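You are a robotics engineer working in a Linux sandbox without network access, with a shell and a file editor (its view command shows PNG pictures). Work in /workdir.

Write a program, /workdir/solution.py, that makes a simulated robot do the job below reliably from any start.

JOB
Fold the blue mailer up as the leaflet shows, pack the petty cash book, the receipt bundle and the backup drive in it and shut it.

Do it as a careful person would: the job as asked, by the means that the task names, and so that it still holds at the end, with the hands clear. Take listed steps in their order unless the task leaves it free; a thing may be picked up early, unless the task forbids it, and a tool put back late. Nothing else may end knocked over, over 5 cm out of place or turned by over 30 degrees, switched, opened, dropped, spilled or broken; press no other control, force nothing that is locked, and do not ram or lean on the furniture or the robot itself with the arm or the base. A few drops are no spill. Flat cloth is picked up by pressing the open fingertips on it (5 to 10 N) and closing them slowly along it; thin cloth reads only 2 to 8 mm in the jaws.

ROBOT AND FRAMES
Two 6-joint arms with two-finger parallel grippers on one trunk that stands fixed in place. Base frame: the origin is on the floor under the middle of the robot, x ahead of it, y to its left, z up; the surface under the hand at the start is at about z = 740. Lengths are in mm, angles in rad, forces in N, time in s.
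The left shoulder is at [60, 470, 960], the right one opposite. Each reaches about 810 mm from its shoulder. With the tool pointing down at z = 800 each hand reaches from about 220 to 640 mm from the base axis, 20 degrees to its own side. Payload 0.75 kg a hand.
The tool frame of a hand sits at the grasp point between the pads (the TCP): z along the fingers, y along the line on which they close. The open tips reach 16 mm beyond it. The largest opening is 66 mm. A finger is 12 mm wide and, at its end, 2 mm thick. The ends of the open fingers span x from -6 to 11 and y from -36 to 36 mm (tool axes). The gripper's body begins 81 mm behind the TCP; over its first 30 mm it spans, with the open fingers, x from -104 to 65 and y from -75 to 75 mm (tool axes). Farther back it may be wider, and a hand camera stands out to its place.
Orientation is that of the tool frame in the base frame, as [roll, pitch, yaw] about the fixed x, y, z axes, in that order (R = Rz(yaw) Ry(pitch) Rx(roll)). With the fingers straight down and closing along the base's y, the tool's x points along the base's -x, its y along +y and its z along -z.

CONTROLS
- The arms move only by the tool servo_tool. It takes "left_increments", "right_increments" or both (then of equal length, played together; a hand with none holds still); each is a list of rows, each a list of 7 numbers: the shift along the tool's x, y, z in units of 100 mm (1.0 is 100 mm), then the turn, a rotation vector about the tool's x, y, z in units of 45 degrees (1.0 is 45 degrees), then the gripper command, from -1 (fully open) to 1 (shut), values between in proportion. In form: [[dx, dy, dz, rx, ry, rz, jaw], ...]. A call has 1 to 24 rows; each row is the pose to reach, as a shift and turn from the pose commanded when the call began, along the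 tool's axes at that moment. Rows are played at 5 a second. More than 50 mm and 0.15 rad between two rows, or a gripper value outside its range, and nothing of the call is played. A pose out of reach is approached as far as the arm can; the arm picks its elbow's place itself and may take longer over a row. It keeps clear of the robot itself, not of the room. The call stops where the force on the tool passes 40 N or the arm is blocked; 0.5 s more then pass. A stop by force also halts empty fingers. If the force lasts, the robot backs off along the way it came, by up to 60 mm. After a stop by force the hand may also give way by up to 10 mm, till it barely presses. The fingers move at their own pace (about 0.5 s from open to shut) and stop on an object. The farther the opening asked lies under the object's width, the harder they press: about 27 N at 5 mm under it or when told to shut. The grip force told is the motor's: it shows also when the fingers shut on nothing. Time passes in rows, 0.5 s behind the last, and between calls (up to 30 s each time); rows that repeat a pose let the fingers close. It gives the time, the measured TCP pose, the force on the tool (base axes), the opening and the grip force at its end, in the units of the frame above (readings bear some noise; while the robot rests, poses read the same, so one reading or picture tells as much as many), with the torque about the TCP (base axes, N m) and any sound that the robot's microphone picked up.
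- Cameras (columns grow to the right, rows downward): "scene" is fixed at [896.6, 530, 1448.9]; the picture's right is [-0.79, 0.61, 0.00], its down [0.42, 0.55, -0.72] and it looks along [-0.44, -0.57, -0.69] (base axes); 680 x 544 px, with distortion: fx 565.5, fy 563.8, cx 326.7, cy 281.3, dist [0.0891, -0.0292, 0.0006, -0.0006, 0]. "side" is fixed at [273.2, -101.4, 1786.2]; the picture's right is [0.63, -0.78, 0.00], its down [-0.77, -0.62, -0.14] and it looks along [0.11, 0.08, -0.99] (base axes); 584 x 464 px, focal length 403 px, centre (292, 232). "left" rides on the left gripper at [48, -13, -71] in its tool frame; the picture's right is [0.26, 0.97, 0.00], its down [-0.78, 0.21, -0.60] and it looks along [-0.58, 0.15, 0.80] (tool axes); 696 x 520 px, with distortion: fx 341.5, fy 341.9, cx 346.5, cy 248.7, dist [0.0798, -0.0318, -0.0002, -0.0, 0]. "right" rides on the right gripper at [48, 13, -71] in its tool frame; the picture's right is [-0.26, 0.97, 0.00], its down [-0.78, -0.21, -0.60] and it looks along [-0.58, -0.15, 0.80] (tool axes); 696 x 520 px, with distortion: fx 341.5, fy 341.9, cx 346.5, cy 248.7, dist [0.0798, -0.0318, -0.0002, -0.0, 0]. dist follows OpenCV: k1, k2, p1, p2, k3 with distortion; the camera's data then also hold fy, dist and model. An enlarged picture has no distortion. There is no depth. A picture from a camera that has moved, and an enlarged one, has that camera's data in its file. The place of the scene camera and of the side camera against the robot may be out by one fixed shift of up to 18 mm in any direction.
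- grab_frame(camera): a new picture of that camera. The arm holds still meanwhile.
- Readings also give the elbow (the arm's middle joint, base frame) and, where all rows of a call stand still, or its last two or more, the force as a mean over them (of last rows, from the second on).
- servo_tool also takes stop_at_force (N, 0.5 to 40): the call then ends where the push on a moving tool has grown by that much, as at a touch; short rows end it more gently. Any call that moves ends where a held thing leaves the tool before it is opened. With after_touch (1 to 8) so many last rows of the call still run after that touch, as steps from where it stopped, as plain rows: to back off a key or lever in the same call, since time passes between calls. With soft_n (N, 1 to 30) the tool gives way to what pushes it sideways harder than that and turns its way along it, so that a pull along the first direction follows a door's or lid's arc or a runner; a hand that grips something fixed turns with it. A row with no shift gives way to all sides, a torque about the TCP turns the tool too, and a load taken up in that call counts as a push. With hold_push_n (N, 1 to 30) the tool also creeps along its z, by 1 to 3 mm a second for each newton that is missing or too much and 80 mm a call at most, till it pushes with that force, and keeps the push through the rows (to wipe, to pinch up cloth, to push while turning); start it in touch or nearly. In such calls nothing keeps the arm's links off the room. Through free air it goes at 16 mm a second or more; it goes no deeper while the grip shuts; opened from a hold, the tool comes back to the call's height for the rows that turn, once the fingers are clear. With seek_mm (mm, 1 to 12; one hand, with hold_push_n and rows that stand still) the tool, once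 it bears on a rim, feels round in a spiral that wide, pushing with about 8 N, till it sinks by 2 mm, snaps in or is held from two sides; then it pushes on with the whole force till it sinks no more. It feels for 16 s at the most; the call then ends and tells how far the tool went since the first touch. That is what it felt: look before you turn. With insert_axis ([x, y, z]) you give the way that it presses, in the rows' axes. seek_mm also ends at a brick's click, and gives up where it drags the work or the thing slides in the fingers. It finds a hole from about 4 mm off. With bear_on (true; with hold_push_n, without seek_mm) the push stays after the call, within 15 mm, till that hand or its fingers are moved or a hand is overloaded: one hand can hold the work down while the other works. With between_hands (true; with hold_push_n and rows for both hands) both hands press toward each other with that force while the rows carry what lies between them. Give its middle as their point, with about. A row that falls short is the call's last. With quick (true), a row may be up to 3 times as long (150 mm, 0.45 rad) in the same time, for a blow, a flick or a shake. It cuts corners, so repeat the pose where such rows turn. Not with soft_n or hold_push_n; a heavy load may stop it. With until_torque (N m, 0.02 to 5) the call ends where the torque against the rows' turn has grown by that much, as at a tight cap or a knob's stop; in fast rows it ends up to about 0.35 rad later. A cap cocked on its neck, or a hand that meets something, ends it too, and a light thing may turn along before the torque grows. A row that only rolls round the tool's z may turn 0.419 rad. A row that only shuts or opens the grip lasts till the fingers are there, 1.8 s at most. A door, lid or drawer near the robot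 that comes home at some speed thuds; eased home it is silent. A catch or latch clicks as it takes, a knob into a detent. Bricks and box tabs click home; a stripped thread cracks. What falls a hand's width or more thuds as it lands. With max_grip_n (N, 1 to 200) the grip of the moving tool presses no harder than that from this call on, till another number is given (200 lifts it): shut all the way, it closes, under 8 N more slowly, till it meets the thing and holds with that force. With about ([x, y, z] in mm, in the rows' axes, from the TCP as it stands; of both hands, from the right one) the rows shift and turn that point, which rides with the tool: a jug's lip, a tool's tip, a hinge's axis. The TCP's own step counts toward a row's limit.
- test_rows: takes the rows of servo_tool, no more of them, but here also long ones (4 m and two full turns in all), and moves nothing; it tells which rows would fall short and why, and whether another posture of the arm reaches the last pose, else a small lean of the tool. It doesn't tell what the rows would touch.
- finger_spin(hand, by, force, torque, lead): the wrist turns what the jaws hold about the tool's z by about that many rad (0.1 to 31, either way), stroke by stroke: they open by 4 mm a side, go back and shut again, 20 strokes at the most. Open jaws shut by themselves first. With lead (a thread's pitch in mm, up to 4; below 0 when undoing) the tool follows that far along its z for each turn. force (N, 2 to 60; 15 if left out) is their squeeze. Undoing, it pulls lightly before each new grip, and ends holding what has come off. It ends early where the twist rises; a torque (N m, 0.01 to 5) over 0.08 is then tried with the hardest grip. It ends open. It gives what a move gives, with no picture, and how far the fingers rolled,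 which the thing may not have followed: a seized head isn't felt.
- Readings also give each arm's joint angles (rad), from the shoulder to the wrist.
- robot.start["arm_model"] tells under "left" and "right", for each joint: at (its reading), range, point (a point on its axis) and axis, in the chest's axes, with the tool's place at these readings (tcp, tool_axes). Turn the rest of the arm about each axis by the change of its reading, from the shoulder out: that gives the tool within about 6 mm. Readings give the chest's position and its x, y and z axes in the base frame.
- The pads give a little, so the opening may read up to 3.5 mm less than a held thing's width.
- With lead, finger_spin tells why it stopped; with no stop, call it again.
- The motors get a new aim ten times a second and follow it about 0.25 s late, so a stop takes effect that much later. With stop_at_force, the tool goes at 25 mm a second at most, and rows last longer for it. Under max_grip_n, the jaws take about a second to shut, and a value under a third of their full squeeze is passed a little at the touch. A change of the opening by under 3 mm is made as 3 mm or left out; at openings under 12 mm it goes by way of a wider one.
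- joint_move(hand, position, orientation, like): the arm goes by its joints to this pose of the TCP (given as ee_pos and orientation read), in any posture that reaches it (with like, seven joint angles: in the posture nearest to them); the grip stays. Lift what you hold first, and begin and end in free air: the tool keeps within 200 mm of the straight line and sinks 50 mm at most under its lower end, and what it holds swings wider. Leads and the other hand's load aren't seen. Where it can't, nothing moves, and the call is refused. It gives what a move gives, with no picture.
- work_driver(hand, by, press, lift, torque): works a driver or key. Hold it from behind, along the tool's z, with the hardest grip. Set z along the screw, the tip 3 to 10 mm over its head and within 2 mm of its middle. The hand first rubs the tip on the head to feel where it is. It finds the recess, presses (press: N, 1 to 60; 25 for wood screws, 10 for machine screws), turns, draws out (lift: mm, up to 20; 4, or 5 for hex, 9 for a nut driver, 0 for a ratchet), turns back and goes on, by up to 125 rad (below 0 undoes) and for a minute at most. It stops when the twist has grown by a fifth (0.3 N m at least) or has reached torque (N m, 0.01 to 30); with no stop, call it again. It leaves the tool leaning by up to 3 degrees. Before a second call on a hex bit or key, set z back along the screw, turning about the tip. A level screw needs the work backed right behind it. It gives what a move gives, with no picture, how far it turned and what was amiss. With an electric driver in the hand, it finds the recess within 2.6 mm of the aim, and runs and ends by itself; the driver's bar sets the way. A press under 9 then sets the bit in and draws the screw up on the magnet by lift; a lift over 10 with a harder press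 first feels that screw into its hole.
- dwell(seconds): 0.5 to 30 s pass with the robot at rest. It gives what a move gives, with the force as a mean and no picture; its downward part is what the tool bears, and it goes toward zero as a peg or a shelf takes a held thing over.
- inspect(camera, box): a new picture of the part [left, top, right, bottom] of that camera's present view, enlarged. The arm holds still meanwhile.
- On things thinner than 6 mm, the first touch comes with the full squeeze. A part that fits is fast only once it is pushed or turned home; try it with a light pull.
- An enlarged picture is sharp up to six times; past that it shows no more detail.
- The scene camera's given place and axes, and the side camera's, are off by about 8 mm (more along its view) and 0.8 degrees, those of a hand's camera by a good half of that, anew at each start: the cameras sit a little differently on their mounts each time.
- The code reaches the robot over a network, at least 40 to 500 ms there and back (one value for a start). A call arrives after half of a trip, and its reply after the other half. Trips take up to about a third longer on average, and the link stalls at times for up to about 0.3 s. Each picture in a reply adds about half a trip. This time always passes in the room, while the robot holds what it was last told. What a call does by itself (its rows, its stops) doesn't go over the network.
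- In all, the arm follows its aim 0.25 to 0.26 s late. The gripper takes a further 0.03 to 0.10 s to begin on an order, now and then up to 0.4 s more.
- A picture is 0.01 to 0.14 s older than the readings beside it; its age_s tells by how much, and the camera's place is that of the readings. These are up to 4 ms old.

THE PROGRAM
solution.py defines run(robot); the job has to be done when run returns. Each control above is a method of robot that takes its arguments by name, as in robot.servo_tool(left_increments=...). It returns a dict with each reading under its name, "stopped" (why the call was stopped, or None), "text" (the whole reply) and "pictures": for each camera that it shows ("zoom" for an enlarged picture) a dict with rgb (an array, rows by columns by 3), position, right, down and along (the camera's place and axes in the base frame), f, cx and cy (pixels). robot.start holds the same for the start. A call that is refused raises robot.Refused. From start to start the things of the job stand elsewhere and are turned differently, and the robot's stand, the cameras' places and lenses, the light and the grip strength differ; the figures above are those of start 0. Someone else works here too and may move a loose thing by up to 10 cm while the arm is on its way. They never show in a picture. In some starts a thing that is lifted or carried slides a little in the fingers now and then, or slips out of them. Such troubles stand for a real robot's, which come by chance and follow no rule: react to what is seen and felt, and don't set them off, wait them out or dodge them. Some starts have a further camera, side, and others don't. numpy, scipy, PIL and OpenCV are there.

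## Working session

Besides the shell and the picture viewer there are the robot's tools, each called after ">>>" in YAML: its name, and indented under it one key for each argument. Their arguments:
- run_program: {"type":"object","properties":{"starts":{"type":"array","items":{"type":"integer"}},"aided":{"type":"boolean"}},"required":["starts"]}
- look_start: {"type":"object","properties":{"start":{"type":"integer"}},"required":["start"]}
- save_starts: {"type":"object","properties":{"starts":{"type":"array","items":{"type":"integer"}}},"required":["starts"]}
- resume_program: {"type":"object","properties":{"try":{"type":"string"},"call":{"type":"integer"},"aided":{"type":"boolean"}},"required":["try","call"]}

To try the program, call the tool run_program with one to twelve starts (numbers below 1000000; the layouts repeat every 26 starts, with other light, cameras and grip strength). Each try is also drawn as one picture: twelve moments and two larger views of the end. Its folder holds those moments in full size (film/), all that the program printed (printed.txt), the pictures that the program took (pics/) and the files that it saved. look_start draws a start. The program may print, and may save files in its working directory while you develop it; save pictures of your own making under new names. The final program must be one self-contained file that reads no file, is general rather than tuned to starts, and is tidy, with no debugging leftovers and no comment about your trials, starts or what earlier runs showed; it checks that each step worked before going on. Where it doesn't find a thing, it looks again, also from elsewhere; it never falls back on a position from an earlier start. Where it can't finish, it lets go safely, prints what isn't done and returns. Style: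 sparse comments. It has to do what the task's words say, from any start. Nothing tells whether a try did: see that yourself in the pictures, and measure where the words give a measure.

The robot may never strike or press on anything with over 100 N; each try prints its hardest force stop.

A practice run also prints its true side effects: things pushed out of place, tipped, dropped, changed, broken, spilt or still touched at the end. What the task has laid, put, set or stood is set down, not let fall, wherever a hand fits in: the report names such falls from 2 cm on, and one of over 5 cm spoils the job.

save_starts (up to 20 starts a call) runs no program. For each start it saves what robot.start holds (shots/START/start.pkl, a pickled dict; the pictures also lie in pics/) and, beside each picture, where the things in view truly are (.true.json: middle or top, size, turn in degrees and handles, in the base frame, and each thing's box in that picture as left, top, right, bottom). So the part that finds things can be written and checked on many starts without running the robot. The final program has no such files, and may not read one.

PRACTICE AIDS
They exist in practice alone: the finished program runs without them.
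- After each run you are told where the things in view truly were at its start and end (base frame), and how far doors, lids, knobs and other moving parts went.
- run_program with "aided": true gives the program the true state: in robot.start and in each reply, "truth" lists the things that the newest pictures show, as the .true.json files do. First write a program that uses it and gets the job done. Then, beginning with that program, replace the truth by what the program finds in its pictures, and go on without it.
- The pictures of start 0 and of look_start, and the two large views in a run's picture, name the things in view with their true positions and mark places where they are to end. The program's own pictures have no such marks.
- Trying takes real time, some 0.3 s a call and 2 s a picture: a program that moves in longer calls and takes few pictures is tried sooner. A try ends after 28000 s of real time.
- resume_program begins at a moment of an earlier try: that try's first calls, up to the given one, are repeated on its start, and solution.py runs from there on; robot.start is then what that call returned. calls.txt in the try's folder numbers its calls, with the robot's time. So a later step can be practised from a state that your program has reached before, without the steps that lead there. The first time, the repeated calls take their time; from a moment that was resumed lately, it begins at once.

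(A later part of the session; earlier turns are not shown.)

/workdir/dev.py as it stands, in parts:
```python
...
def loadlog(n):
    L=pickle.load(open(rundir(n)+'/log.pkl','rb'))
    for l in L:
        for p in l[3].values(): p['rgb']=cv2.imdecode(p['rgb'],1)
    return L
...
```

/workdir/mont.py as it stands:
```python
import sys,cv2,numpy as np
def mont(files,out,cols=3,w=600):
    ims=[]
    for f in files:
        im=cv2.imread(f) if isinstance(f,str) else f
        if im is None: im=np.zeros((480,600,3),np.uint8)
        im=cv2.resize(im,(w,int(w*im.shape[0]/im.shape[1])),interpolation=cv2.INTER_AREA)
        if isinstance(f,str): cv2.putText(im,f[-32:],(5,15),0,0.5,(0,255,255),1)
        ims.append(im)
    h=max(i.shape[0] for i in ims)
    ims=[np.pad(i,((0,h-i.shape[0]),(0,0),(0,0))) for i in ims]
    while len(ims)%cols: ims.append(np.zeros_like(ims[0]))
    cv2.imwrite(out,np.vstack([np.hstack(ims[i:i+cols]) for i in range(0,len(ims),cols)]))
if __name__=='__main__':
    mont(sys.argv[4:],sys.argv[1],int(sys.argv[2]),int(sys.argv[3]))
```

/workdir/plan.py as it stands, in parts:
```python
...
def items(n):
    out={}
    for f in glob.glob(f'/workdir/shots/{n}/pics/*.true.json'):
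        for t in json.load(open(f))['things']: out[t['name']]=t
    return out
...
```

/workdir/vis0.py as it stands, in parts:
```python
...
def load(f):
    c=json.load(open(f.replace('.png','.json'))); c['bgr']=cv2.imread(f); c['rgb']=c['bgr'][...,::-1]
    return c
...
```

```bash
cd /workdir; cat e13.py e15.py e16.py; cat chk.py; cat plan.py
```

```text
START=15
def experiment(robot):
    rig,x=robot.restore('028_start15/ck_down.pkl')
    L,R='left','right'
    zoom(robot,rig,'side',(450,60,740),130); w=wtrue(robot)
    P=lambda r,z: w.at(1,(208,97+r,z),-90,5,0,33)
    z0=local(rig,L,w,1)[2]
    rig.send({L:[(rig.aim[L],SHUT)]},max_grip_n=2)
    def st():
        a=robot.angles().get('wingL',0); p=local(rig,L,wtrue(robot),1); e=vec(97+60.5*cosd(a)+1.4*sind(a),2.4+60.5*sind(a)-1.4*cosd(a))
        print(f't{rig.now["time"]:.1f} a{a:.0f} tip{p} edge-tip{e-p[1:]} w{rig.width(L):.1f} g{rig.now["left_finger_force"]} miss{rig.miss(L)} F{rig.force(L)}')
    st()
    rig.go(L,P(66.5,z0-2),step=2); rig.press({L:-6*Z},rows=1); st()
    robot.inspect(camera='left',box=[400,200,696,420])
    zoom(robot,rig,'side',(450,60,740),130)
    rig.press({L:0*Z},rows=1)
    for a in (5,12,20,30,40,50,60):
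        rig.go(L,P(60.5*cosd(a)+6,z0+60.5*sind(a)),step=3); st()
START=15
def experiment(robot):
    rig,x=robot.restore('027_start15/ck_wing.pkl')
    L,R='left','right'
    zoom(robot,rig,'side',(450,60,740),130); w=wtrue(robot)
    unhold(rig,R,50); hold(robot,rig,R,w,(-35,65),(-30,15,-90),F=20,high=50); w=wtrue(robot); robot.tell('hold',rig,R)
    G=lambda th,om=None: clampat(PF(w,{'back':th,'wingL':42-0.33*th if om is None else om})['wingL'],(185,97+36),(-sind(15),-cosd(15)),1)
    A=G(0)@frame(None,(0,3,0))
    rig.go(L,frame(None,Z*60)@rig.goal[L])
    rig.jump(L,frame(None,(15,50,70))@A)
    rig.go(L,frame(None,(15,45,0))@A,step=20); rig.settle(L); robot.tell(f'{local(rig,L,w,-1)}',rig,L)
    rig.go(L,A,step=6); robot.tell(f'{local(rig,L,w,-1)}',rig,L)
    rig.go(L,(G(0),jaw_for(16)),step=4); rig.go(L,(G(0),SHUT),max_grip_n=200); robot.tell(f'clamp {rig.width(L)}',rig,L)
    rig.go(L,*[G(t) for t in np.linspace(0,112,16)[1:]],step=10)
    zoom(robot,rig,'scene',(400,60,800),160); rig.now=robot.dwell(seconds=6); robot.tell('top',rig,L,R)
    rig.go(L,*[G(t,5) for t in np.linspace(112,68,7)[1:]],step=10); robot.tell('back',rig,L)
    rig.go(L,(G(68,5),jaw_for(30))); rig.go(L,G(68,5)@frame(None,-70*Z)); robot.tell('free',rig,L)
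    unhold(rig,R,110)
    robot.mark('raised',rig)
    rig.jump(L,w.at(1,(40,260,170),-90,20,-75))
    drag(robot,rig,pl(robot),(403,0,0),(10,140),att=(-90,12,-75)); w=wtrue(robot)
    robot.mark('pose2',rig)
    hold(robot,rig,R,w,(-20,160),(-90,40,-120),F=18); w=wtrue(robot); robot.tell('hold',rig,R)
    B=lambda th,v=84,r=76: w.at(1,(66.5+r*cosd(th)+6*sind(th),v,r*sind(th)-6*cosd(th)+2),-100,65,-100)
    rig.go(L,frame(None,Z*80)@B(42,220),B(42,190),B(42,120)); rig.go(L,B(42),step=10); robot.tell('in',rig,L)
    robot.mark('rod',rig)
    for a,b in ((42,80),(80,115),(115,148)):
        rig.go(L,*[B(t) for t in np.linspace(a,b,5)[1:]],step=6); robot.tell(f'{b}',rig,L,R)
    zoom(robot,rig,'scene',(400,60,800),160); rig.now=robot.dwell(seconds=8); robot.tell('top',rig,L,R)
    rig.go(L,*[B(t) for t in np.linspace(148,72,7)[1:]],B(72,200),step=12); robot.tell('free',rig,L)
    rig.now=robot.dwell(seconds=5); robot.tell('free',rig,L)
    robot.mark('backdone',rig)
START=15
def experiment(robot):
    rig,x=robot.restore('033_start15/ck_pose2.pkl')
    L,R='left','right'
    Zm=lambda u,v,half=70,cam='side': zoom(robot,rig,cam,(400+u,v,760),half)
    Zm(-60,40); w=wtrue(robot); eu,ev=w.T[:3,0],w.T[:3,1]
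    rig.go(L,w.at(1,(-60,170,130),-90,15,0))
    hold(robot,rig,R,w,(25,28),(-90,22,100),F=22,high=110); w=wtrue(robot); robot.tell('hold',rig,R)
    for tv,w2,bias in ((15,36,2),(0,34,3),(0,28,4)):
        Zm(-115,-40,40); w=wtrue(robot)
        T=lean(1,w,(-141.2,38,0),33,5,tv,90)
        z0=pry(robot,rig,L,T,apply(w.T,(-135.2,38,2)),-eu,68.7,35,0.4,w2=w2,bias=bias)
        if ang(robot,'front')>7: break
        rig.go(L,shift(rig.goal[L],-eu*10+Z*10))
    else: return
    z0+=(tv==0)*1.35; w=wtrue(robot)
    def Fp(th):
        tu=np.interp(th,[14,45,100,150],[6,12,5,0]); d=np.interp(th,[14,60],[14,11])
        r=68.7*cosd(th)+1.4*sind(th)-d*np.tan(np.radians(tu+4))-np.interp(th,[25,60],[4,0]); z=2.4+68.7*sind(th)-1.4*cosd(th)-d
        if th>70: r,z=57*cosd(th)+2*sind(th),2.4+57*sind(th)-2*cosd(th)
        return lean(1,w,(-66.5-r,38,z+z0-1),33,tu,15,90)
    S=shift(Fp(14),-eu*11)
    rig.go(L,shift(S,Z*30),S,step=10); robot.tell('ready',rig,L)
    rig.go(L,Fp(14),Fp(20),Fp(30),Fp(45),step=4); robot.tell('45',rig,L)
    rig.go(L,*[Fp(t) for t in (60,75,90,105,120,135,145,154)],step=8); robot.tell('154',rig,L,R)
    if ang(robot,'front')<100: Zm(-60,40); robot.tell('?')
    rig.settle(L,tries=2); Zm(-50,-120,110,'scene'); wait(robot,rig,5); robot.tell('held',rig,L)
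    rig.go(L,*[Fp(t) for t in (135,115,95,78)],shift(Fp(78),Z*60),step=15); Zm(-60,40); robot.tell('free',rig,L)
    if ang(robot,'front')<60: return
    unhold(rig,R,110); robot.mark('front',rig)
    B=lambda th,v=84,r=76: w.at(1,(66.5+r*cosd(th)+6*sind(th),v,r*sind(th)-6*cosd(th)+2),-100,65,-100)
    rig.move({R:[w.at(-1,(-10,170,130),-90,25,-10)],L:[w.at(1,(0,220,150),-90,30,-10)]})
    hold(robot,rig,R,w,(-20,160),(-90,40,-120),F=20); w=wtrue(robot); robot.tell('hold',rig,R)
    rig.go(L,shift(B(42,220),Z*80),B(42,190),B(42,120)); rig.go(L,B(42),step=10)
    rig.go(L,*[B(t) for t in np.linspace(42,148,11)[1:]],step=7); Zm(30,60,110); robot.tell('148',rig,L)
    rig.go(L,B(158),step=5); robot.tell('158',rig,L); rig.settle(L,tries=2); robot.tell('settled',rig,L)
    Zm(0,-100,130,'scene'); wait(robot,rig,5); robot.tell('held',rig,L)
    rig.go(L,*[B(t) for t in np.linspace(158,72,7)[1:]],B(72,200),step=15); Zm(30,60,130); robot.tell('free',rig,L)
    unhold(rig,R,110); hold(robot,rig,R,w,(-12,55),(-90,10,-180),F=20,high=110); w=wtrue(robot); robot.tell('hold',rig,R)
    robot.mark('walls',rig)
from dev import *
from scipy.spatial import ConvexHull
exec(open('x_common.py').read())
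NAMES=['fA','fB','rail','d405','bridge','cam','neck','upper','fore','fore2','wrist']
def plate(o):
    g=np.stack(np.meshgrid(np.arange(o[:,0].min(),o[:,0].max(),5),np.arange(o[:,1].min(),o[:,1].max(),5)),-1).reshape(-1,2)
    g=g[inside(o,g)]; return np.vstack([np.c_[g,np.zeros(len(g))],rim_samples(o,2)[0]])
PL={n:plate(p[3]) for n,p in PANELS.items()}
def sd(H,P):
    e=ConvexHull(H).equations; return (P@e[:,:3].T+e[:,3]).max(1).min()
def dense(H): return np.linspace(H[:,None],H[None],6).reshape(-1,3)
BEAM=block((-100,180),(-700,700),(775,875))
def check(tag,box,ang,hands,lim=15):
    """hands: {s:(T,width)}"""
    F=panel_frames(box,ang); HH={}; out=[]
    for s,(T,wd) in hands.items():
        q=solve_arm(s,T)
        if q is None: out.append(f'{s} UNREACH'); continue
        if not in_range(q): out.append(f'{s} RANGE')
        out.append(f'q{s}{np.degrees(q[3:]).round().astype(int)}')
        HH[s]=arm_hulls(s,q,wd)
        for nm,H in zip(NAMES,HH[s]):
            for n in PANELS:
                d=sd(H,apply(F[n],PL[n]))-1.4
                if d<lim and not(n=='floor' and nm[0]=='f'): out.append(f'{"LR"[s<0]}.{nm}-{n}:{d:.0f}')
            if nm not in('upper',):
                d=sd(BEAM,dense(H))
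                if d<lim: out.append(f'{"LR"[s<0]}.{nm}-BEAM:{d:.0f}')
            if nm[0]!='f' and H[:,2].min()<TABLE+25: out.append(f'{"LR"[s<0]}.{nm}-TABLE:{H[:,2].min()-TABLE:.0f}')
    if len(HH)==2:
        d,a,b=min((max(sd(A,dense(B)),sd(B,dense(A))),na,nb) for na,A in zip(NAMES,HH[1]) for nb,B in zip(NAMES,HH[-1]))
        out.append(f'HH {a}-{b}:{d:.0f}')
    print(tag,' '.join(out))
def clear(s,T,wd,box,angs,skip=('floor',),q4=14,others=()):
    q=solve_arm(s,T)
    if q is None or not in_range(q,0.1) or abs(q[4])<np.radians(q4): return -99,'',q
    best=(99,'')
    P=[(n,apply(F[n],PL[n])) for F in [panel_frames(box,a) for a in angs] for n in PANELS if n not in skip]
    allP=np.vstack([p for n,p in P]); lab=sum([[n]*len(p) for n,p in P],[])
    for nm,H in zip(NAMES,arm_hulls(s,q,wd)):
        if nm=='upper': continue
        e=ConvexHull(H).equations; d=(allP@e[:,:3].T+e[:,3]).max(1); i=d.argmin()
        best=min(best,(d[i]-1.4+(12 if nm in('fA','fB') else 0),nm+'-'+lab[i]),(sd(BEAM,dense(H)),nm+'-BEAM'))
        if nm[0]!='f': best=min(best,(H[:,2].min()-TABLE-10,nm+'-TABLE'))
        for O in others: best=min(best,(sd(O,dense(H)),nm+'-other'))
    return *best,q
def search(s,w,p,wd,box,angs,hs=range(-150,31,15),ts=(0,10,20,30,40,50),sps=range(-180,180,30),n=6,**k):
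    R=[]
    for hd in hs:
        for t in ts:
            if t==0 and hd!=hs[0]: continue
            for sp in sps:
                d,nm,q=clear(s,w.at(s,p,hd,t,sp),wd,box,angs,**k)
                if d>-99: R.append((round(d,1),hd,t,sp,nm,np.degrees(q[3:]).round().astype(int).tolist()))
    R.sort(reverse=True)
    for r in R[:n]: print(r)
def scan(s,Ts,wd=0):
    q=None; Q=[]; low=(1e9,''); bx=1e9
    for T in Ts:
        q=solve_arm(s,T,q)
        if q is None: return 'UNREACH'
        Q.append(q)
        for nm,H in zip(NAMES,arm_hulls(s,q,wd)):
            if nm[0]!='f' or nm[:4]=='fore': low=min(low,(round(H[:,2].min()-TABLE),nm))
            if nm!='upper' and (H[:,2]<890).any(): bx=min(bx,H[H[:,2]<890,0].min())
    Q=np.array(Q); m=np.degrees(np.minimum(Q-Q_LOW,Q_HIGH-Q).min(0)); Q=np.degrees(Q)
    return f'margin{m.min():.0f}(j{m.argmin()}) q3[{Q[:,3].min():.0f},{Q[:,3].max():.0f}] q4[{Q[:,4].min():.0f},{Q[:,4].max():.0f}] q5[{Q[:,5].min():.0f},{Q[:,5].max():.0f}] low{low} xmin{bx:.0f}'
def lean(s,w,tip,finger,tu,tv,spin):
    """fingers swung by tu toward +u and by tv toward the middle; finger = offset of the tip along tool y"""
    d=vec(np.tan(np.radians(tu)),-np.tan(np.radians(tv)))
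    return w.at(s,tip,np.degrees(np.arctan2(d[1],d[0])),np.degrees(np.arctan(np.linalg.norm(d))),spin,finger)
def hulls(s,T,wd):
    q=solve_arm(s,T); return arm_hulls(s,q,wd)[:7]+arm_hulls(s,q,wd)[8:]
from dev import *
def items(n):
    out={}
    for f in glob.glob(f'/workdir/shots/{n}/pics/*.true.json'):
        for t in json.load(open(f))['things']: out[t['name']]=t
    return out
def top(n,cell=2.5):
    st=pickle.load(open(f'/workdir/shots/{n}/start.pkl','rb'))
    xs,ys=np.arange(950,100,-cell),np.arange(700,-700,-cell)
    g=np.stack([*np.meshgrid(xs,ys,indexing='ij'),np.full((len(xs),len(ys)),TABLE)],-1)
    im=np.zeros(g.shape,np.float32)
    for c in ('scene','side'):
        if c in st['pictures']:
            v=View(st['pictures'][c]); px=v.project(g); m=v.shows(px); im[m]=sample(v.rgb,px)[m]
    im=np.ascontiguousarray(im[...,::-1].astype(np.uint8))
    P=lambda p:np.c_[(700-p[:,1])/cell,(950-p[:,0])/cell].astype(np.int32)
    for x,col in((340,(0,255,255)),):
        for p in PANELS.values(): cv2.polylines(im,[P(p[3]+(x,0))],True,col,1)
    for x in range(200,1000,200): cv2.line(im,(0,int((950-x)/cell)),(15,int((950-x)/cell)),(0,0,255))
    for y in range(-600,700,200): cv2.line(im,(int((700-y)/cell),0),(int((700-y)/cell),15),(0,0,255))
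    cv2.putText(im,str(n),(5,330),0,0.8,(0,0,255),2)
    return im
if __name__=='__main__':
    ims=[top(n,3.5) for n in range(20)]
    cv2.imwrite('tmp/m.png',np.vstack([np.hstack(ims[i:i+4]) for i in range(0,20,4)]))
```

```bash
cd /workdir; python3 plan.py; ls runs | tail -40; ls shots/0 shots/0/pics 2>/dev/null; cat dev.py opt.py
```

```text
002_start0
003_start0
004_start0
004_start15
004_start5
005_start5
006_start0
007_start15
008_start15
009_start15
010_start15
011_start15
012_start0
012_start15
012_start5
013_start15
014_start15
015_start15
016_start15
017_start5
018_start15
019_start15
020_start15
021_start15
022_start15
023_start15
024_start15
025_start15
026_start15
027_start15
028_start15
029_start15
030_start15
031_start15
032_start15
033_start15
034_start15
035_start15
shots/0:
pics
start.pkl

shots/0/pics:
000_left.json
000_left.png
000_left.true.json
000_right.json
000_right.png
000_right.true.json
000_scene.json
000_scene.png
000_scene.true.json
000_side.json
000_side.png
000_side.true.json
import glob,json,pickle,os,sys
import numpy as np
for f in sorted(glob.glob('/workdir/src/[a-y]_*.py')): exec(compile(open(f).read(),f,'exec'))
np.set_printoptions(suppress=True,linewidth=200,precision=2)
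from mont import mont
POSES={int(k):v for k,v in json.load(open('/workdir/poses.json')).items()}
def pic(f):
    c=json.load(open(f.replace('.png','.json'))); c['rgb']=cv2.imread(f)[...,::-1]; return c
def rundir(n): return glob.glob(f'/workdir/runs/{int(n):03d}_*')[0] if str(n).isdigit() else glob.glob(f'/workdir/runs/*{n}')[0]
def bgr(v): return np.ascontiguousarray(v.rgb[...,::-1].astype(np.uint8))
def drawbox(im,v,pose,ang,sc=1,col=(0,255,255)):
    F=panel_frames(pose,ang)
    for n,p in PANELS.items():
        o=p[3]; o=np.vstack([np.linspace(a,b,6) for a,b in zip(o,np.roll(o,-1,0))])
        P=apply(F[n],np.c_[o,np.full(len(o),0)])
        if (apply(inv(v.pose),P)[:,2]<10).any(): continue
        px=(v.project(P)+0.5)*sc-0.5
        cv2.polylines(im,[(px*8).astype(np.int32)],True,col,1,cv2.LINE_AA,3)
    return im
def fitcam(v,pose,reaches=(30,20,12,6,3,3)):
    for r in reaches:
        i,f,n=rim_edges(v,pose,r)
        if len(i)<15: return None
        P=apply(pose,RIM[i]+Z*CARD/2); T0=v.pose
        s=least_squares(lambda x:np.r_[np.sum((v.project(P,T0@nudge(x))-f)*n,1),x[:3]*0.02,x[3:]*0.05],np.zeros(6),loss='cauchy',f_scale=max(0.5,r/5))
        v.pose=T0@nudge(s.x)
    return i,s.fun[:-6],s
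def loadlog(n):
    L=pickle.load(open(rundir(n)+'/log.pkl','rb'))
    for l in L:
        for p in l[3].values(): p['rgb']=cv2.imdecode(p['rgb'],1)
    return L
def readq(r,h):
    q=np.delete(r[h+'_joint angles'],2)*joint_signs(SIDE[h])
    T=frame(Rotation.from_euler('xyz',r[h+'_orientation']).as_matrix(),r[h+'_ee_pos'])
    e=solve_arm(SIDE[h],T,q)
    return (e if e is not None and np.abs(e-q).max()<0.02 else q),T
from chk import *
def plate2(o):
    g=np.stack(np.meshgrid(np.arange(o[:,0].min(),o[:,0].max(),9),np.arange(o[:,1].min(),o[:,1].max(),9)),-1).reshape(-1,2)
    g=g[inside(o,g)]; return np.vstack([np.c_[g,np.zeros(len(g))],rim_samples(o,4)[0]])
PL2={n:plate2(p[3]) for n,p in PANELS.items()}
EQ=lambda H: np.unique(ConvexHull(H).equations.round(5),axis=0).astype(np.float32)
EB=[EQ(b) for b in BODY]; EL=[(i,EQ(P)) for i,P in LIMBS[1:]]
def cloud(box,angs,skip=()):
    P=[(n,apply(F[n],PL2[n])) for F in [panel_frames(box,a) for a in angs] for n in PANELS if n not in skip]
    return np.vstack([p for n,p in P]).astype(np.float32),np.array(sum([[n]*len(p) for n,p in P],[]))
_EF={}
def dist(e,P):
    d=(e[:,:3]@P.T+e[:,3:]).max(0); i=d.argmin(); return d[i],i
def fast(s,T,wd,P,lab,touch=(),q=None,bonus=6,mq=0.12,low=12):
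    """clearance; `touch` panels are ignored for the fingers below 25 mm from the tip"""
    q=solve_arm(s,T,q)
    if q is None or not in_range(q,mq) or abs(q[4])<np.radians(20): return -99,"reach",q
    Q=apply(inv(T),P).astype(np.float32); near=np.abs(Q+vec(0,0,70)).max(1)<150; Qn,ln=Q[near],lab[near]
    best=(60,'')
    if wd not in _EF: _EF[wd]=[EQ((FINGER+Y*wd/2)*vec(1,k,1)) for k in (1,-1)]
    if len(Qn):
        for nm,e in zip(NAMES[2:],EB):
            d,i=dist(e,Qn); best=min(best,(d-1.4,nm+'-'+ln[i]))
        m=~(np.isin(ln,touch)&(Qn[:,2]>-12))
        for e in _EF[wd]:
            if m.any():
                d,i=dist(e,Qn[m]); best=min(best,(d-1.4+(bonus if ln[m][i] not in touch else bonus+10),'f-'+ln[m][i]))
    F=links(s,q)
    for (i,e),nm in zip(EL[1:],NAMES[9:]):
        d,j=dist(e,apply(inv(F[i]),P).astype(np.float32)); best=min(best,(d-1.4,nm+'-'+lab[j]))
    B=np.vstack([apply(T,b) for b in BODY]+[apply(F[i],p) for i,p in LIMBS[2:]])
    best=min(best,(B[:,2].min()-TABLE-low+10,'TABLE'))
    lo=B[B[:,2]<890]
    if len(lo): best=min(best,(lo[:,0].min()-195+15,'BEAM'))
    return float(best[0]),str(best[1]),q
def dp(s,w,states,hs,ts,sps,maxturn=35,cap=16,**k):
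    """states: list of (tip,width,cloud,touch)"""
    A=[(h,t,sp) for h in hs for t in ts for sp in sps]; Rs=np.array([attitude(*a) for a in A]).reshape(len(A),9).astype(np.float32)
    ang=np.degrees(np.arccos(np.clip((Rs@Rs.T-1)/2,-1,1)))
    V=None; back=[]; info=[]; Qp=None
    for tip,wd,(P,lab),touch,nrm in states:
        r=[fast(s,w.at(s,tip,*a),wd,P,lab,touch,**k) if nrm is None or -attitude(*a)[:,2]@nrm>0.15 else (-99,'side',None) for a in A]; info.append(r)
        Q=np.array([x[2] if x[2] is not None else np.full(6,99) for x in r],np.float32)
        c=np.array([np.exp(-min(x[0],cap)/4) for x in r])
        if V is None: V=c
        else:
            M=V[None]+np.where((ang<=maxturn)&(np.abs(Q[:,None,5]-Qp[None,:,5])<0.9)&(np.abs(Q[:,None,3]-Qp[None,:,3])<0.6),ang**2*4e-5,1e9); back.append(M.argmin(1)); V=M.min(1)+c
        Qp=Q
    i=V.argmin(); path=[i]
    for b in back[::-1]: i=b[i]; path.append(i)
    for st,r,i in zip(states,info,path[::-1]): print(np.round(st[0]),A[i],round(r[i][0]),r[i][1],np.degrees(r[i][2]).round().astype(int) if r[i][2] is not None else '')
```

View /workdir/tmp/m.png

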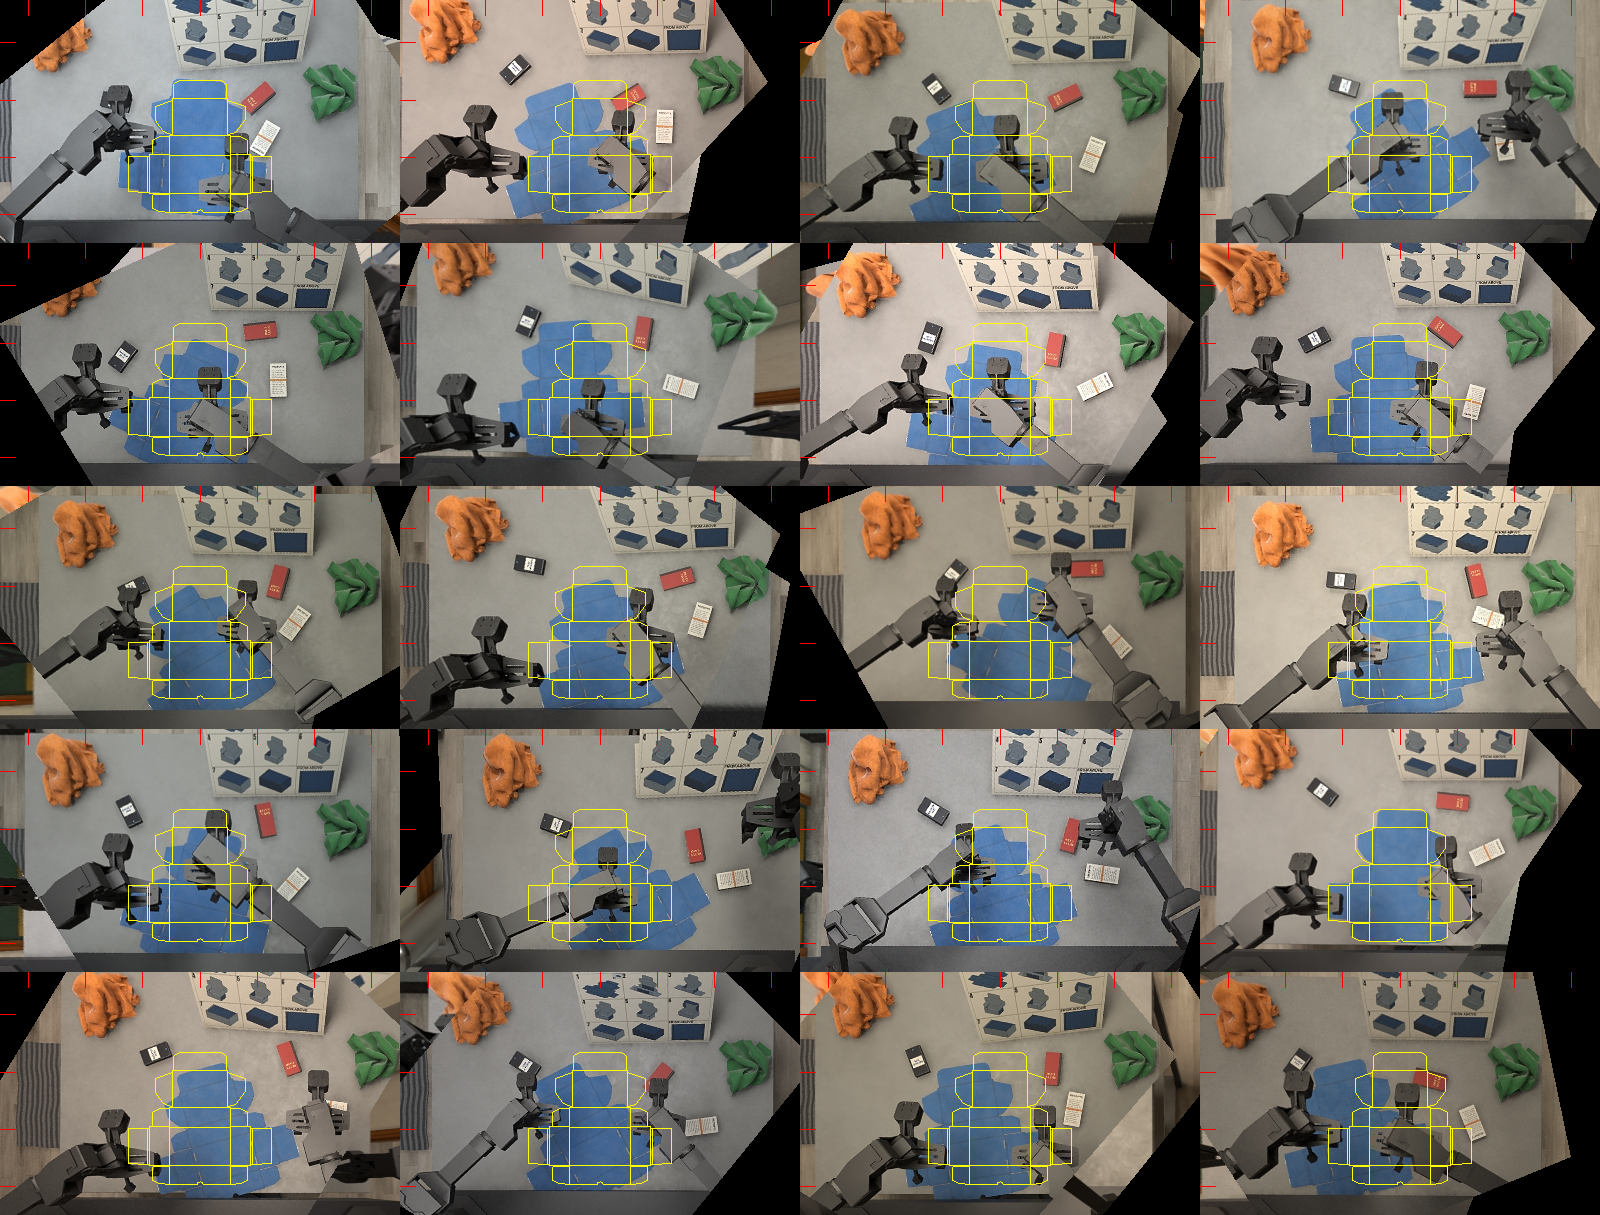

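View /workdir/start0/pics/000_scene.png

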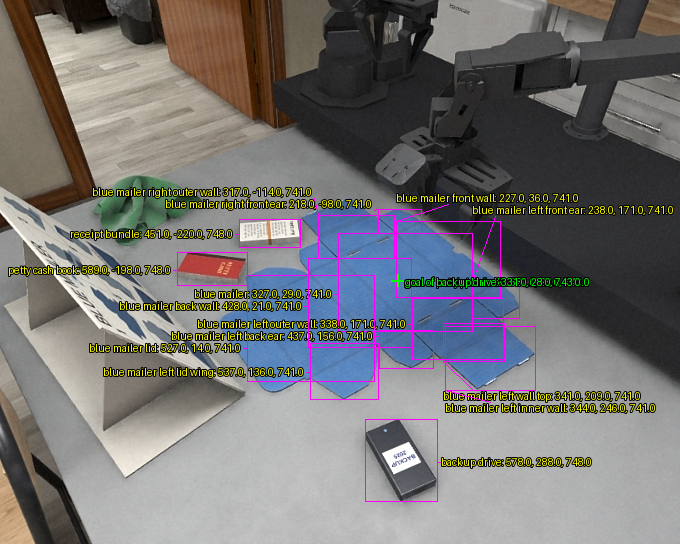

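```bash
cd /workdir; cat shots/0/pics/000_scene.true.json | python3 -m json.tool | head -150; ls runs/033_start15 runs/033_start15/film; cat runs/033_start15/printed.txt
```

```text
{
    "time_s": 0.0,
    "things": [
        {
            "name": "blue mailer",
            "centre": [
                327.0,
                29.0,
                741.0
            ],
            "size": [
                216.0,
                133.0,
                3.0
            ],
            "yaw": -94.0,
            "tilt": 0,
            "foot_top_z": [
                740.0,
                743.0
            ],
            "box": [
                338,
                233,
                472,
                331
            ]
        },
        {
            "name": "petty cash book",
            "centre": [
                589.0,
                -198.0,
                748.0
            ],
            "size": [
                56.0,
                112.0,
                15.0
            ],
            "yaw": 42.0,
            "tilt": 0,
            "foot_top_z": [
                740.0,
                755.0
            ],
            "box": [
                177,
                252,
                247,
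                285
            ]
        },
        {
            "name": "blue mailer inside",
            "top": [
                331.0,
                28.0,
                743.0
            ],
            "size": [
                172.0,
                106.0
            ],
            "yaw": -94.0
        },
        {
            "name": "receipt bundle",
            "centre": [
                451.0,
                -220.0,
                748.0
            ],
            "size": [
                56.0,
                115.0,
                15.0
            ],
            "yaw": 59.0,
            "tilt": 0,
            "foot_top_z": [
                740.0,
                755.0
            ],
            "box": [
                239,
                219,
                300,
                247
            ]
        },
        {
            "name": "backup drive",
            "centre": [
                578.0,
                288.0,
                748.0
            ],
            "size": [
                54.0,
                100.0,
                15.0
            ],
            "yaw": -13.0,
            "tilt": 0,
            "foot_top_z": [
                740.0,
                755.0
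            ],
            "box": [
                365,
                419,
                437,
                501
            ]
        },
        {
            "name": "blue mailer left back ear",
            "centre": [
                437.0,
                156.0,
                741.0
            ],
            "handles": [
                [
                    435.0,
                    180.0,
                    741.0
                ]
            ],
            "moves": "turns",
            "axis": [
                1.0,
                -0.08,
                0.0
            ],
            "pivot": [
                437.0,
                126.0,
                741.0
            ],
            "now": 0.0,
            "shut_open": [
                90.0,
                0.0
            ],
            "box": [
                379,
                330,
                433,
runs/033_start15:
calls.txt
ck_backdone.pkl
ck_pose2.pkl
ck_raised.pkl
ck_rod.pkl
film
film.png
log.pkl
pics
printed.txt
solution.py

runs/033_start15/film:
00_144s.png
01_153s.png
02_161s.png
03_161s.png
04_172s.png
05_184s.png
06_196s.png
07_208s.png
08_220s.png
09_220s.png
10_236s.png
11_247s.png
hold box[321.0, 18.0, 741.0] 4.0 t0 wingL=24 |r miss[-0.5  1.8  2.6] F[ 3  7 24] w0
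[204.4 187.7   4.4] box[321.0, 18.0, 741.0] 4.0 t0 wingL=24 |l miss[1.3 0.3 0.5] F[-2  2  7] w66
[184.8 142.5   4.5] box[321.0, 18.0, 741.0] 4.0 t0 wingL=24 |l miss[-0.4 -1.5  0.5] F[ 7 -2 -3] w66
clamp 1.8 box[321.0, 18.0, 741.0] 5.0 t0 wingL=41 |l miss[-2.5 -0.3 -0.4] F[-6  0  1] w2
top box[318.0, 19.0, 741.0] 6.0 t0 back=106 wingL=5 |l miss[2.3 1.1 0.6] F[1 0 6] w2 |r miss[-1.6  1.8  2.5] F[ 3  6 21] w0
back box[320.0, 18.0, 742.0] 5.0 t0 back=65 lid=2 wingL=4 |l miss[ 0.2  0.1 -2.7] F[-6  2  2] w2
free box[320.0, 18.0, 741.0] 5.0 t0 back=53 wingL=16 |l miss[-0.8 -1.6 -1.4] F[ 5 -1 -5] w30
MARK raised call 104
pressed box[320.0, 18.0, 741.0] 5.0 t0 back=52 |l miss[-0.7  0.4  3. ] F[ 0  5 22] w0 |r miss[-0.4 -2.4  2.2] F[-1 -4 24] w0
dragged [403.   0.   0.] box[401.0, 6.0, 741.0] 0.0 t0 back=50 |l miss[-3.6 -0.8  3.5] F[-13   8  16] w0 |r miss[-5.9 -0.2  2.1] F[-10  -7  15] w0
up box[402.0, 6.0, 742.0] 0.0 t0 wingL=16 |l miss[-0.5  0.6 -2.6] F[ 0 -1 -4] w0 |r miss[-0.9 -1.2  0.1] F[ 0 -1 -4] w0
MARK pose2 call 112
hold box[404.0, 8.0, 742.0] 0.0 t0 wingL=16 |r miss[2.7 0.9 4.5] F[-4 -3 23] w0
in box[404.0, 8.0, 746.0] 0.0 t2 back=50 earFR=2 outerR=2 wingL=25 |l miss[ 0.6  3.8 -2.8] F[-8  5  2] w0
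MARK rod call 117
80 box[404.0, 8.0, 749.0] 0.0 t3 back=81 earBL=9 earBR=-2 earFR=2 lid=-1 outerR=2 topR=2 wingL=24 |l miss[ 0.1  3.6 -5.7] F[ 9 -1 -6] w0 |r miss[3.2 1.  4.5] F[-6 -4 22] w0
115 box[400.0, 9.0, 746.0] 2.0 t2 back=110 earBL=7 earBR=-2 earFR=2 outerL=-1 outerR=2 topR=2 wingL=21 |l miss[ 4.8  4.7 -1.3] F[10 -2 -5] w0 |r miss[2.9 1.4 4.3] F[-4  0 24] w0
148 box[399.0, 9.0, 741.0] 2.0 t0 back=137 earBL=-2 earBR=-3 earFR=1 topR=2 wingL=21 |l miss[8.7 2.8 4.8] F[6 1 6] w0 |r miss[2.7 1.5 4.2] F[-4 -1 22] w0
top box[399.0, 9.0, 741.0] 2.0 t0 back=140 earBL=-9 earBR=-9 earFR=1 topR=2 wingL=21 |l miss[5.8 2.7 2.3] F[4 2 5] w0 |r miss[2.7 1.4 4.1] F[-4 -1 23] w0
free box[399.0, 9.0, 742.0] 2.0 t0 earFR=1 topR=2 wingL=21 |l miss[-0.7  0.1 -2.4] F[ 8 -2 -6] w0
free box[399.0, 9.0, 742.0] 2.0 t0 earFR=1 topR=2 wingL=21 |l miss[-1.1  0.6 -1.1] F[ 5 -2 -5] w0
MARK backdone call 124
```

View /workdir/runs/033_start15/film.png

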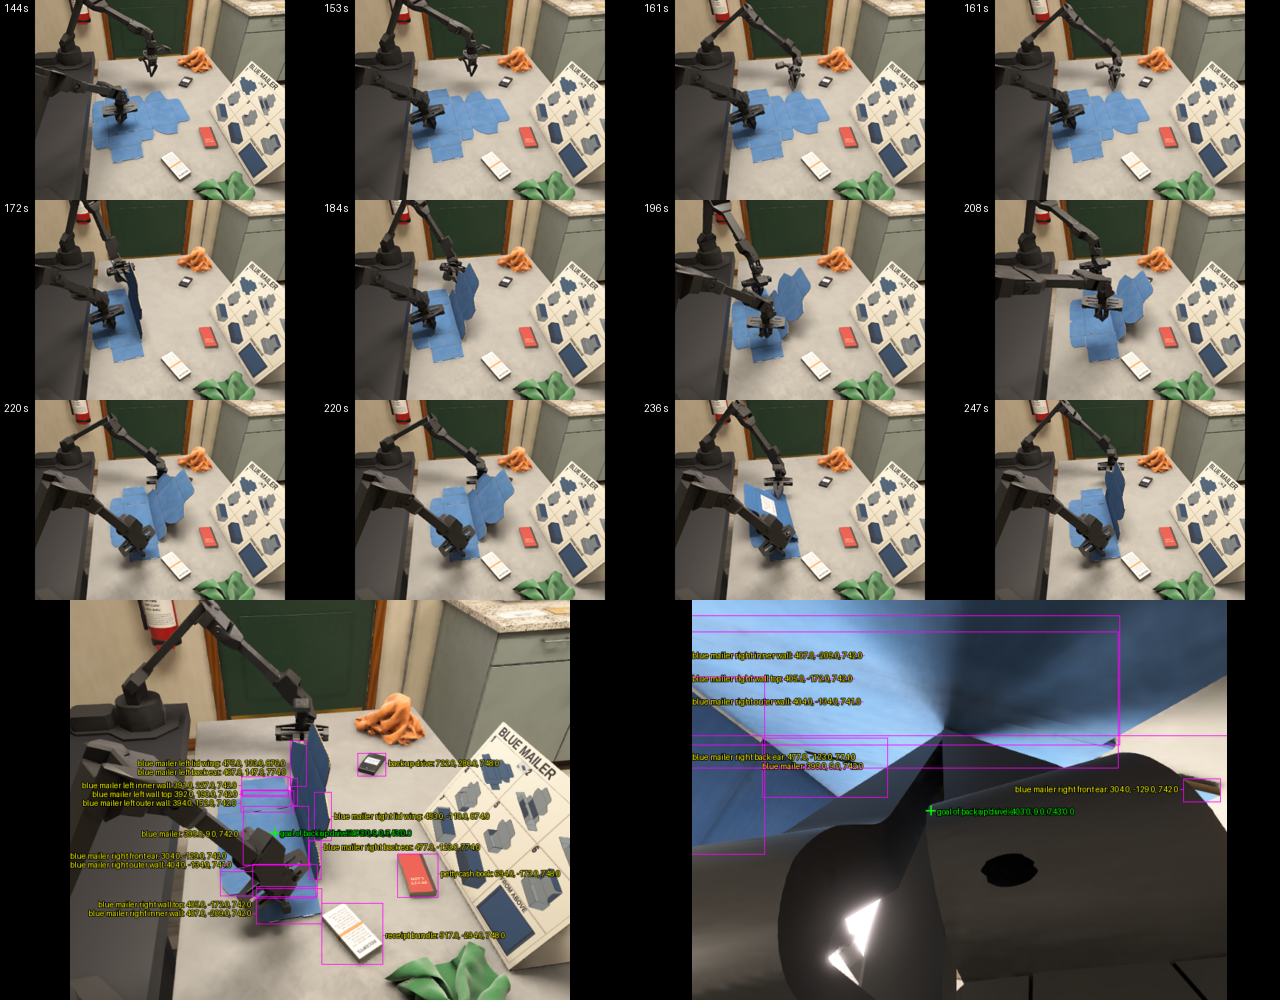

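```bash
cd /workdir; python3 - <<'E'
import json,glob
for n in range(20):
    o={}
    for f in glob.glob(f'shots/{n}/pics/*.true.json'):
        for t in json.load(open(f))['things']: o[t['name']]=t
    print(n,[ (k[:6],v['centre'][:2],v['yaw']) for k,v in o.items() if k in('blue mailer','petty cash book','receipt bundle','backup drive')], [k for k in o if 'mailer' not in k and k not in ('petty cash book','receipt bundle','backup drive')], 'side' if glob.glob(f'shots/{n}/pics/*side.png') else '')
E
ls pics tmp | head -80
```

```text
0 [('blue m', [327.0, 29.0], -94.0), ('petty ', [589.0, -198.0], 42.0), ('receip', [451.0, -220.0], 59.0), ('backup', [578.0, 288.0], -13.0)] [] side
1 [('blue m', [332.0, 81.0], -71.0), ('petty ', [609.0, -90.0], -149.0), ('receip', [510.0, -216.0], -92.0), ('backup', [709.0, 302.0], -137.0)] [] side
2 [('blue m', [264.0, 54.0], -69.0), ('petty ', [600.0, -235.0], 26.0), ('receip', [402.0, -329.0], -112.0), ('backup', [633.0, 212.0], -52.0)] [] side
3 [('blue m', [312.0, -55.0], -57.0), ('petty ', [624.0, -259.0], 1.0), ('receip', [436.0, -342.0], -82.0), ('backup', [634.0, 209.0], 163.0)] [] side
4 [('blue m', [277.0, 47.0], -112.0), ('petty ', [635.0, -228.0], -174.0), ('receip', [464.0, -291.0], -89.0), ('backup', [544.0, 246.0], -127.0)] [] side
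5 [('blue m', [324.0, 103.0], -85.0), ('petty ', [609.0, -144.0], 82.0), ('receip', [428.0, -277.0], -16.0), ('backup', [646.0, 255.0], 68.0)] [] side
6 [('blue m', [260.0, 49.0], -99.0), ('petty ', [575.0, -208.0], 80.0), ('receip', [449.0, -346.0], -154.0), ('backup', [613.0, 220.0], 71.0)] [] side
7 [('blue m', [286.0, 46.0], -86.0), ('petty ', [627.0, -167.0], -37.0), ('receip', [384.0, -266.0], 75.0), ('backup', [598.0, 283.0], -152.0)] [] side
8 [('blue m', [299.0, -71.0], -59.0), ('petty ', [626.0, -284.0], 74.0), ('receip', [483.0, -341.0], -127.0), ('backup', [607.0, 218.0], 24.0)] [] side
9 [('blue m', [287.0, -29.0], -75.0), ('petty ', [623.0, -263.0], -165.0), ('receip', [477.0, -342.0], -107.0), ('backup', [671.0, 248.0], 170.0)] [] side
10 [('blue m', [286.0, -62.0], -112.0), ('petty ', [646.0, -300.0], -179.0), ('receip', [391.0, -398.0], 134.0), ('backup', [626.0, 164.0], 51.0)] [] side
11 [('blue m', [298.0, -14.0], -79.0), ('petty ', [631.0, -244.0], -77.0), ('receip', [498.0, -290.0], 160.0), ('backup', [634.0, 226.0], -5.0)] [] side
12 [('blue m', [281.0, 16.0], -103.0), ('petty ', [638.0, -227.0], -79.0), ('receip', [415.0, -321.0], -132.0), ('backup', [665.0, 239.0], -63.0)] [] side
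13 [('blue m', [284.0, -116.0], -62.0), ('petty ', [547.0, -309.0], 100.0), ('receip', [431.0, -443.0], -170.0), ('backup', [618.0, 174.0], 160.0)] [] side
14 [('blue m', [278.0, -8.0], -72.0), ('petty ', [569.0, -243.0], 73.0), ('receip', [438.0, -347.0], -8.0), ('backup', [656.0, 234.0], -32.0)] [] side
15 [('blue m', [335.0, 11.0], -92.0), ('petty ', [694.0, -173.0], 175.0), ('receip', [517.0, -294.0], -155.0), ('backup', [722.0, 280.0], -37.0)] [] side
16 [('blue m', [310.0, -78.0], -74.0), ('petty ', [659.0, -300.0], 110.0), ('receip', [484.0, -442.0], -7.0), ('backup', [675.0, 164.0], 21.0)] [] side
17 [('blue m', [295.0, 22.0], -63.0), ('petty ', [562.0, -191.0], 52.0), ('receip', [398.0, -339.0], -172.0), ('backup', [611.0, 273.0], 147.0)] [] side
18 [('blue m', [313.0, 89.0], -81.0), ('petty ', [623.0, -174.0], 85.0), ('receip', [483.0, -248.0], -100.0), ('backup', [651.0, 291.0], 111.0)] [] side
19 [('blue m', [315.0, 145.0], -77.0), ('petty ', [580.0, -102.0], 166.0), ('receip', [429.0, -249.0], 112.0), ('backup', [629.0, 355.0], -125.0)] [] side
pics:

tmp:
a.png
m.png
```

```bash
cd /workdir; cat runs/033_start15/calls.txt | tail -50 | cut -c1-200; ls -la --time-style=full-iso runs/033_start15/pics | head -30; python3 - <<'E'
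from dev import *
L=loadlog(33)
for l in L[:50]: print(l[0],len(next(iter(l[1].values()))) if l[0]=='servo_tool' else '',l[2].get('time'),list(l[3]),len(l[2].get('truth') or []))
E
```

```text
75 137.5 s servo_tool
76 139.6 s servo_tool
77 142.1 s servo_tool
78 143.8 s servo_tool
79 145.1 s servo_tool
80 145.3 s inspect
81 146.3 s servo_tool
82 148.0 s servo_tool
83 149.6 s servo_tool
84 151.3 s servo_tool
85 152.6 s servo_tool
86 153.8 s servo_tool
87 156.4 s joint_move
88 157.9 s servo_tool
89 158.8 s servo_tool
90 159.7 s servo_tool
91 160.6 s servo_tool
92 161.5 s servo_tool
93 163.8 s servo_tool
94 165.2 s servo_tool
95 166.3 s servo_tool
96 171.8 s servo_tool
97 173.7 s servo_tool
98 173.9 s inspect
99 180.7 s dwell
100 183.8 s servo_tool
101 185.7 s servo_tool
102 187.0 s servo_tool
103 187.9 s servo_tool
104 191.0 s servo_tool
105 193.3 s joint_move
106 195.8 s servo_tool
107 197.6 s servo_tool
108 198.9 s servo_tool
109 203.6 s servo_tool
110 204.6 s servo_tool
111 205.5 s servo_tool
112 207.8 s servo_tool
113 211.1 s servo_tool
114 212.8 s servo_tool
115 214.1 s servo_tool
116 218.2 s servo_tool
117 219.7 s servo_tool
118 222.8 s servo_tool
119 225.1 s servo_tool
120 227.4 s servo_tool
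121 227.6 s inspect
122 236.4 s dwell
123 241.5 s servo_tool
124 247.2 s dwell
total 1376
drwxr-xr-x 2 agent agent   4096 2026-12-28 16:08:21.175157593 +0000 .
drwxr-xr-x 4 agent agent   4096 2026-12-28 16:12:15.031227778 +0000 ..
-rw-r--r-- 1 agent agent    198 1970-01-01 00:00:00.000000000 +0000 105_zoom.json
-rw-r--r-- 1 agent agent 286419 1970-01-01 00:00:00.000000000 +0000 105_zoom.png
-rw-r--r-- 1 agent agent    198 1970-01-01 00:00:00.000000000 +0000 126_zoom.json
-rw-r--r-- 1 agent agent 545339 1970-01-01 00:00:00.000000000 +0000 126_zoom.png
-rw-r--r-- 1 agent agent    198 1970-01-01 00:00:00.000000000 +0000 153_zoom.json
-rw-r--r-- 1 agent agent 551424 1970-01-01 00:00:00.000000000 +0000 153_zoom.png
start  145.1 [] 16
inspect  None ['zoom'] 16
servo_tool 1 146.3 [] 16
servo_tool 5 148.0 [] 16
servo_tool 5 149.6 [] 16
servo_tool 5 151.3 [] 16
servo_tool 3 152.6 [] 16
servo_tool 2 153.8 [] 16
joint_move  156.4 [] 16
servo_tool 4 157.9 [] 16
servo_tool 1 158.8 [] 16
servo_tool 1 159.7 [] 16
servo_tool 1 160.6 [] 16
servo_tool 1 161.5 [] 16
servo_tool 8 163.8 [] 16
servo_tool 1 165.2 [] 16
servo_tool 1 166.3 [] 16
servo_tool 24 171.8 [] 16
servo_tool 6 173.7 [] 16
inspect  None ['zoom'] 16
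dwell  180.7 [] 16
servo_tool 12 183.8 [] 16
servo_tool 1 185.7 [] 16
servo_tool 3 187.0 [] 16
servo_tool 1 187.9 [] 16
servo_tool 12 191.0 [] 16
joint_move  193.3 [] 16
servo_tool 9 195.8 [] 16
servo_tool 5 197.6 [] 16
servo_tool 3 198.9 [] 16
servo_tool 20 203.6 [] 16
servo_tool 1 204.6 [] 16
servo_tool 1 205.5 [] 16
servo_tool 8 207.8 [] 16
servo_tool 13 211.1 [] 16
servo_tool 5 212.8 [] 16
servo_tool 3 214.1 [] 16
servo_tool 17 218.2 [] 16
servo_tool 4 219.7 [] 16
servo_tool 12 222.8 [] 16
servo_tool 8 225.1 [] 16
servo_tool 8 227.4 [] 16
inspect  None ['zoom'] 16
dwell  236.4 [] 16
servo_tool 22 241.5 [] 16
dwell  247.2 [] 16
```

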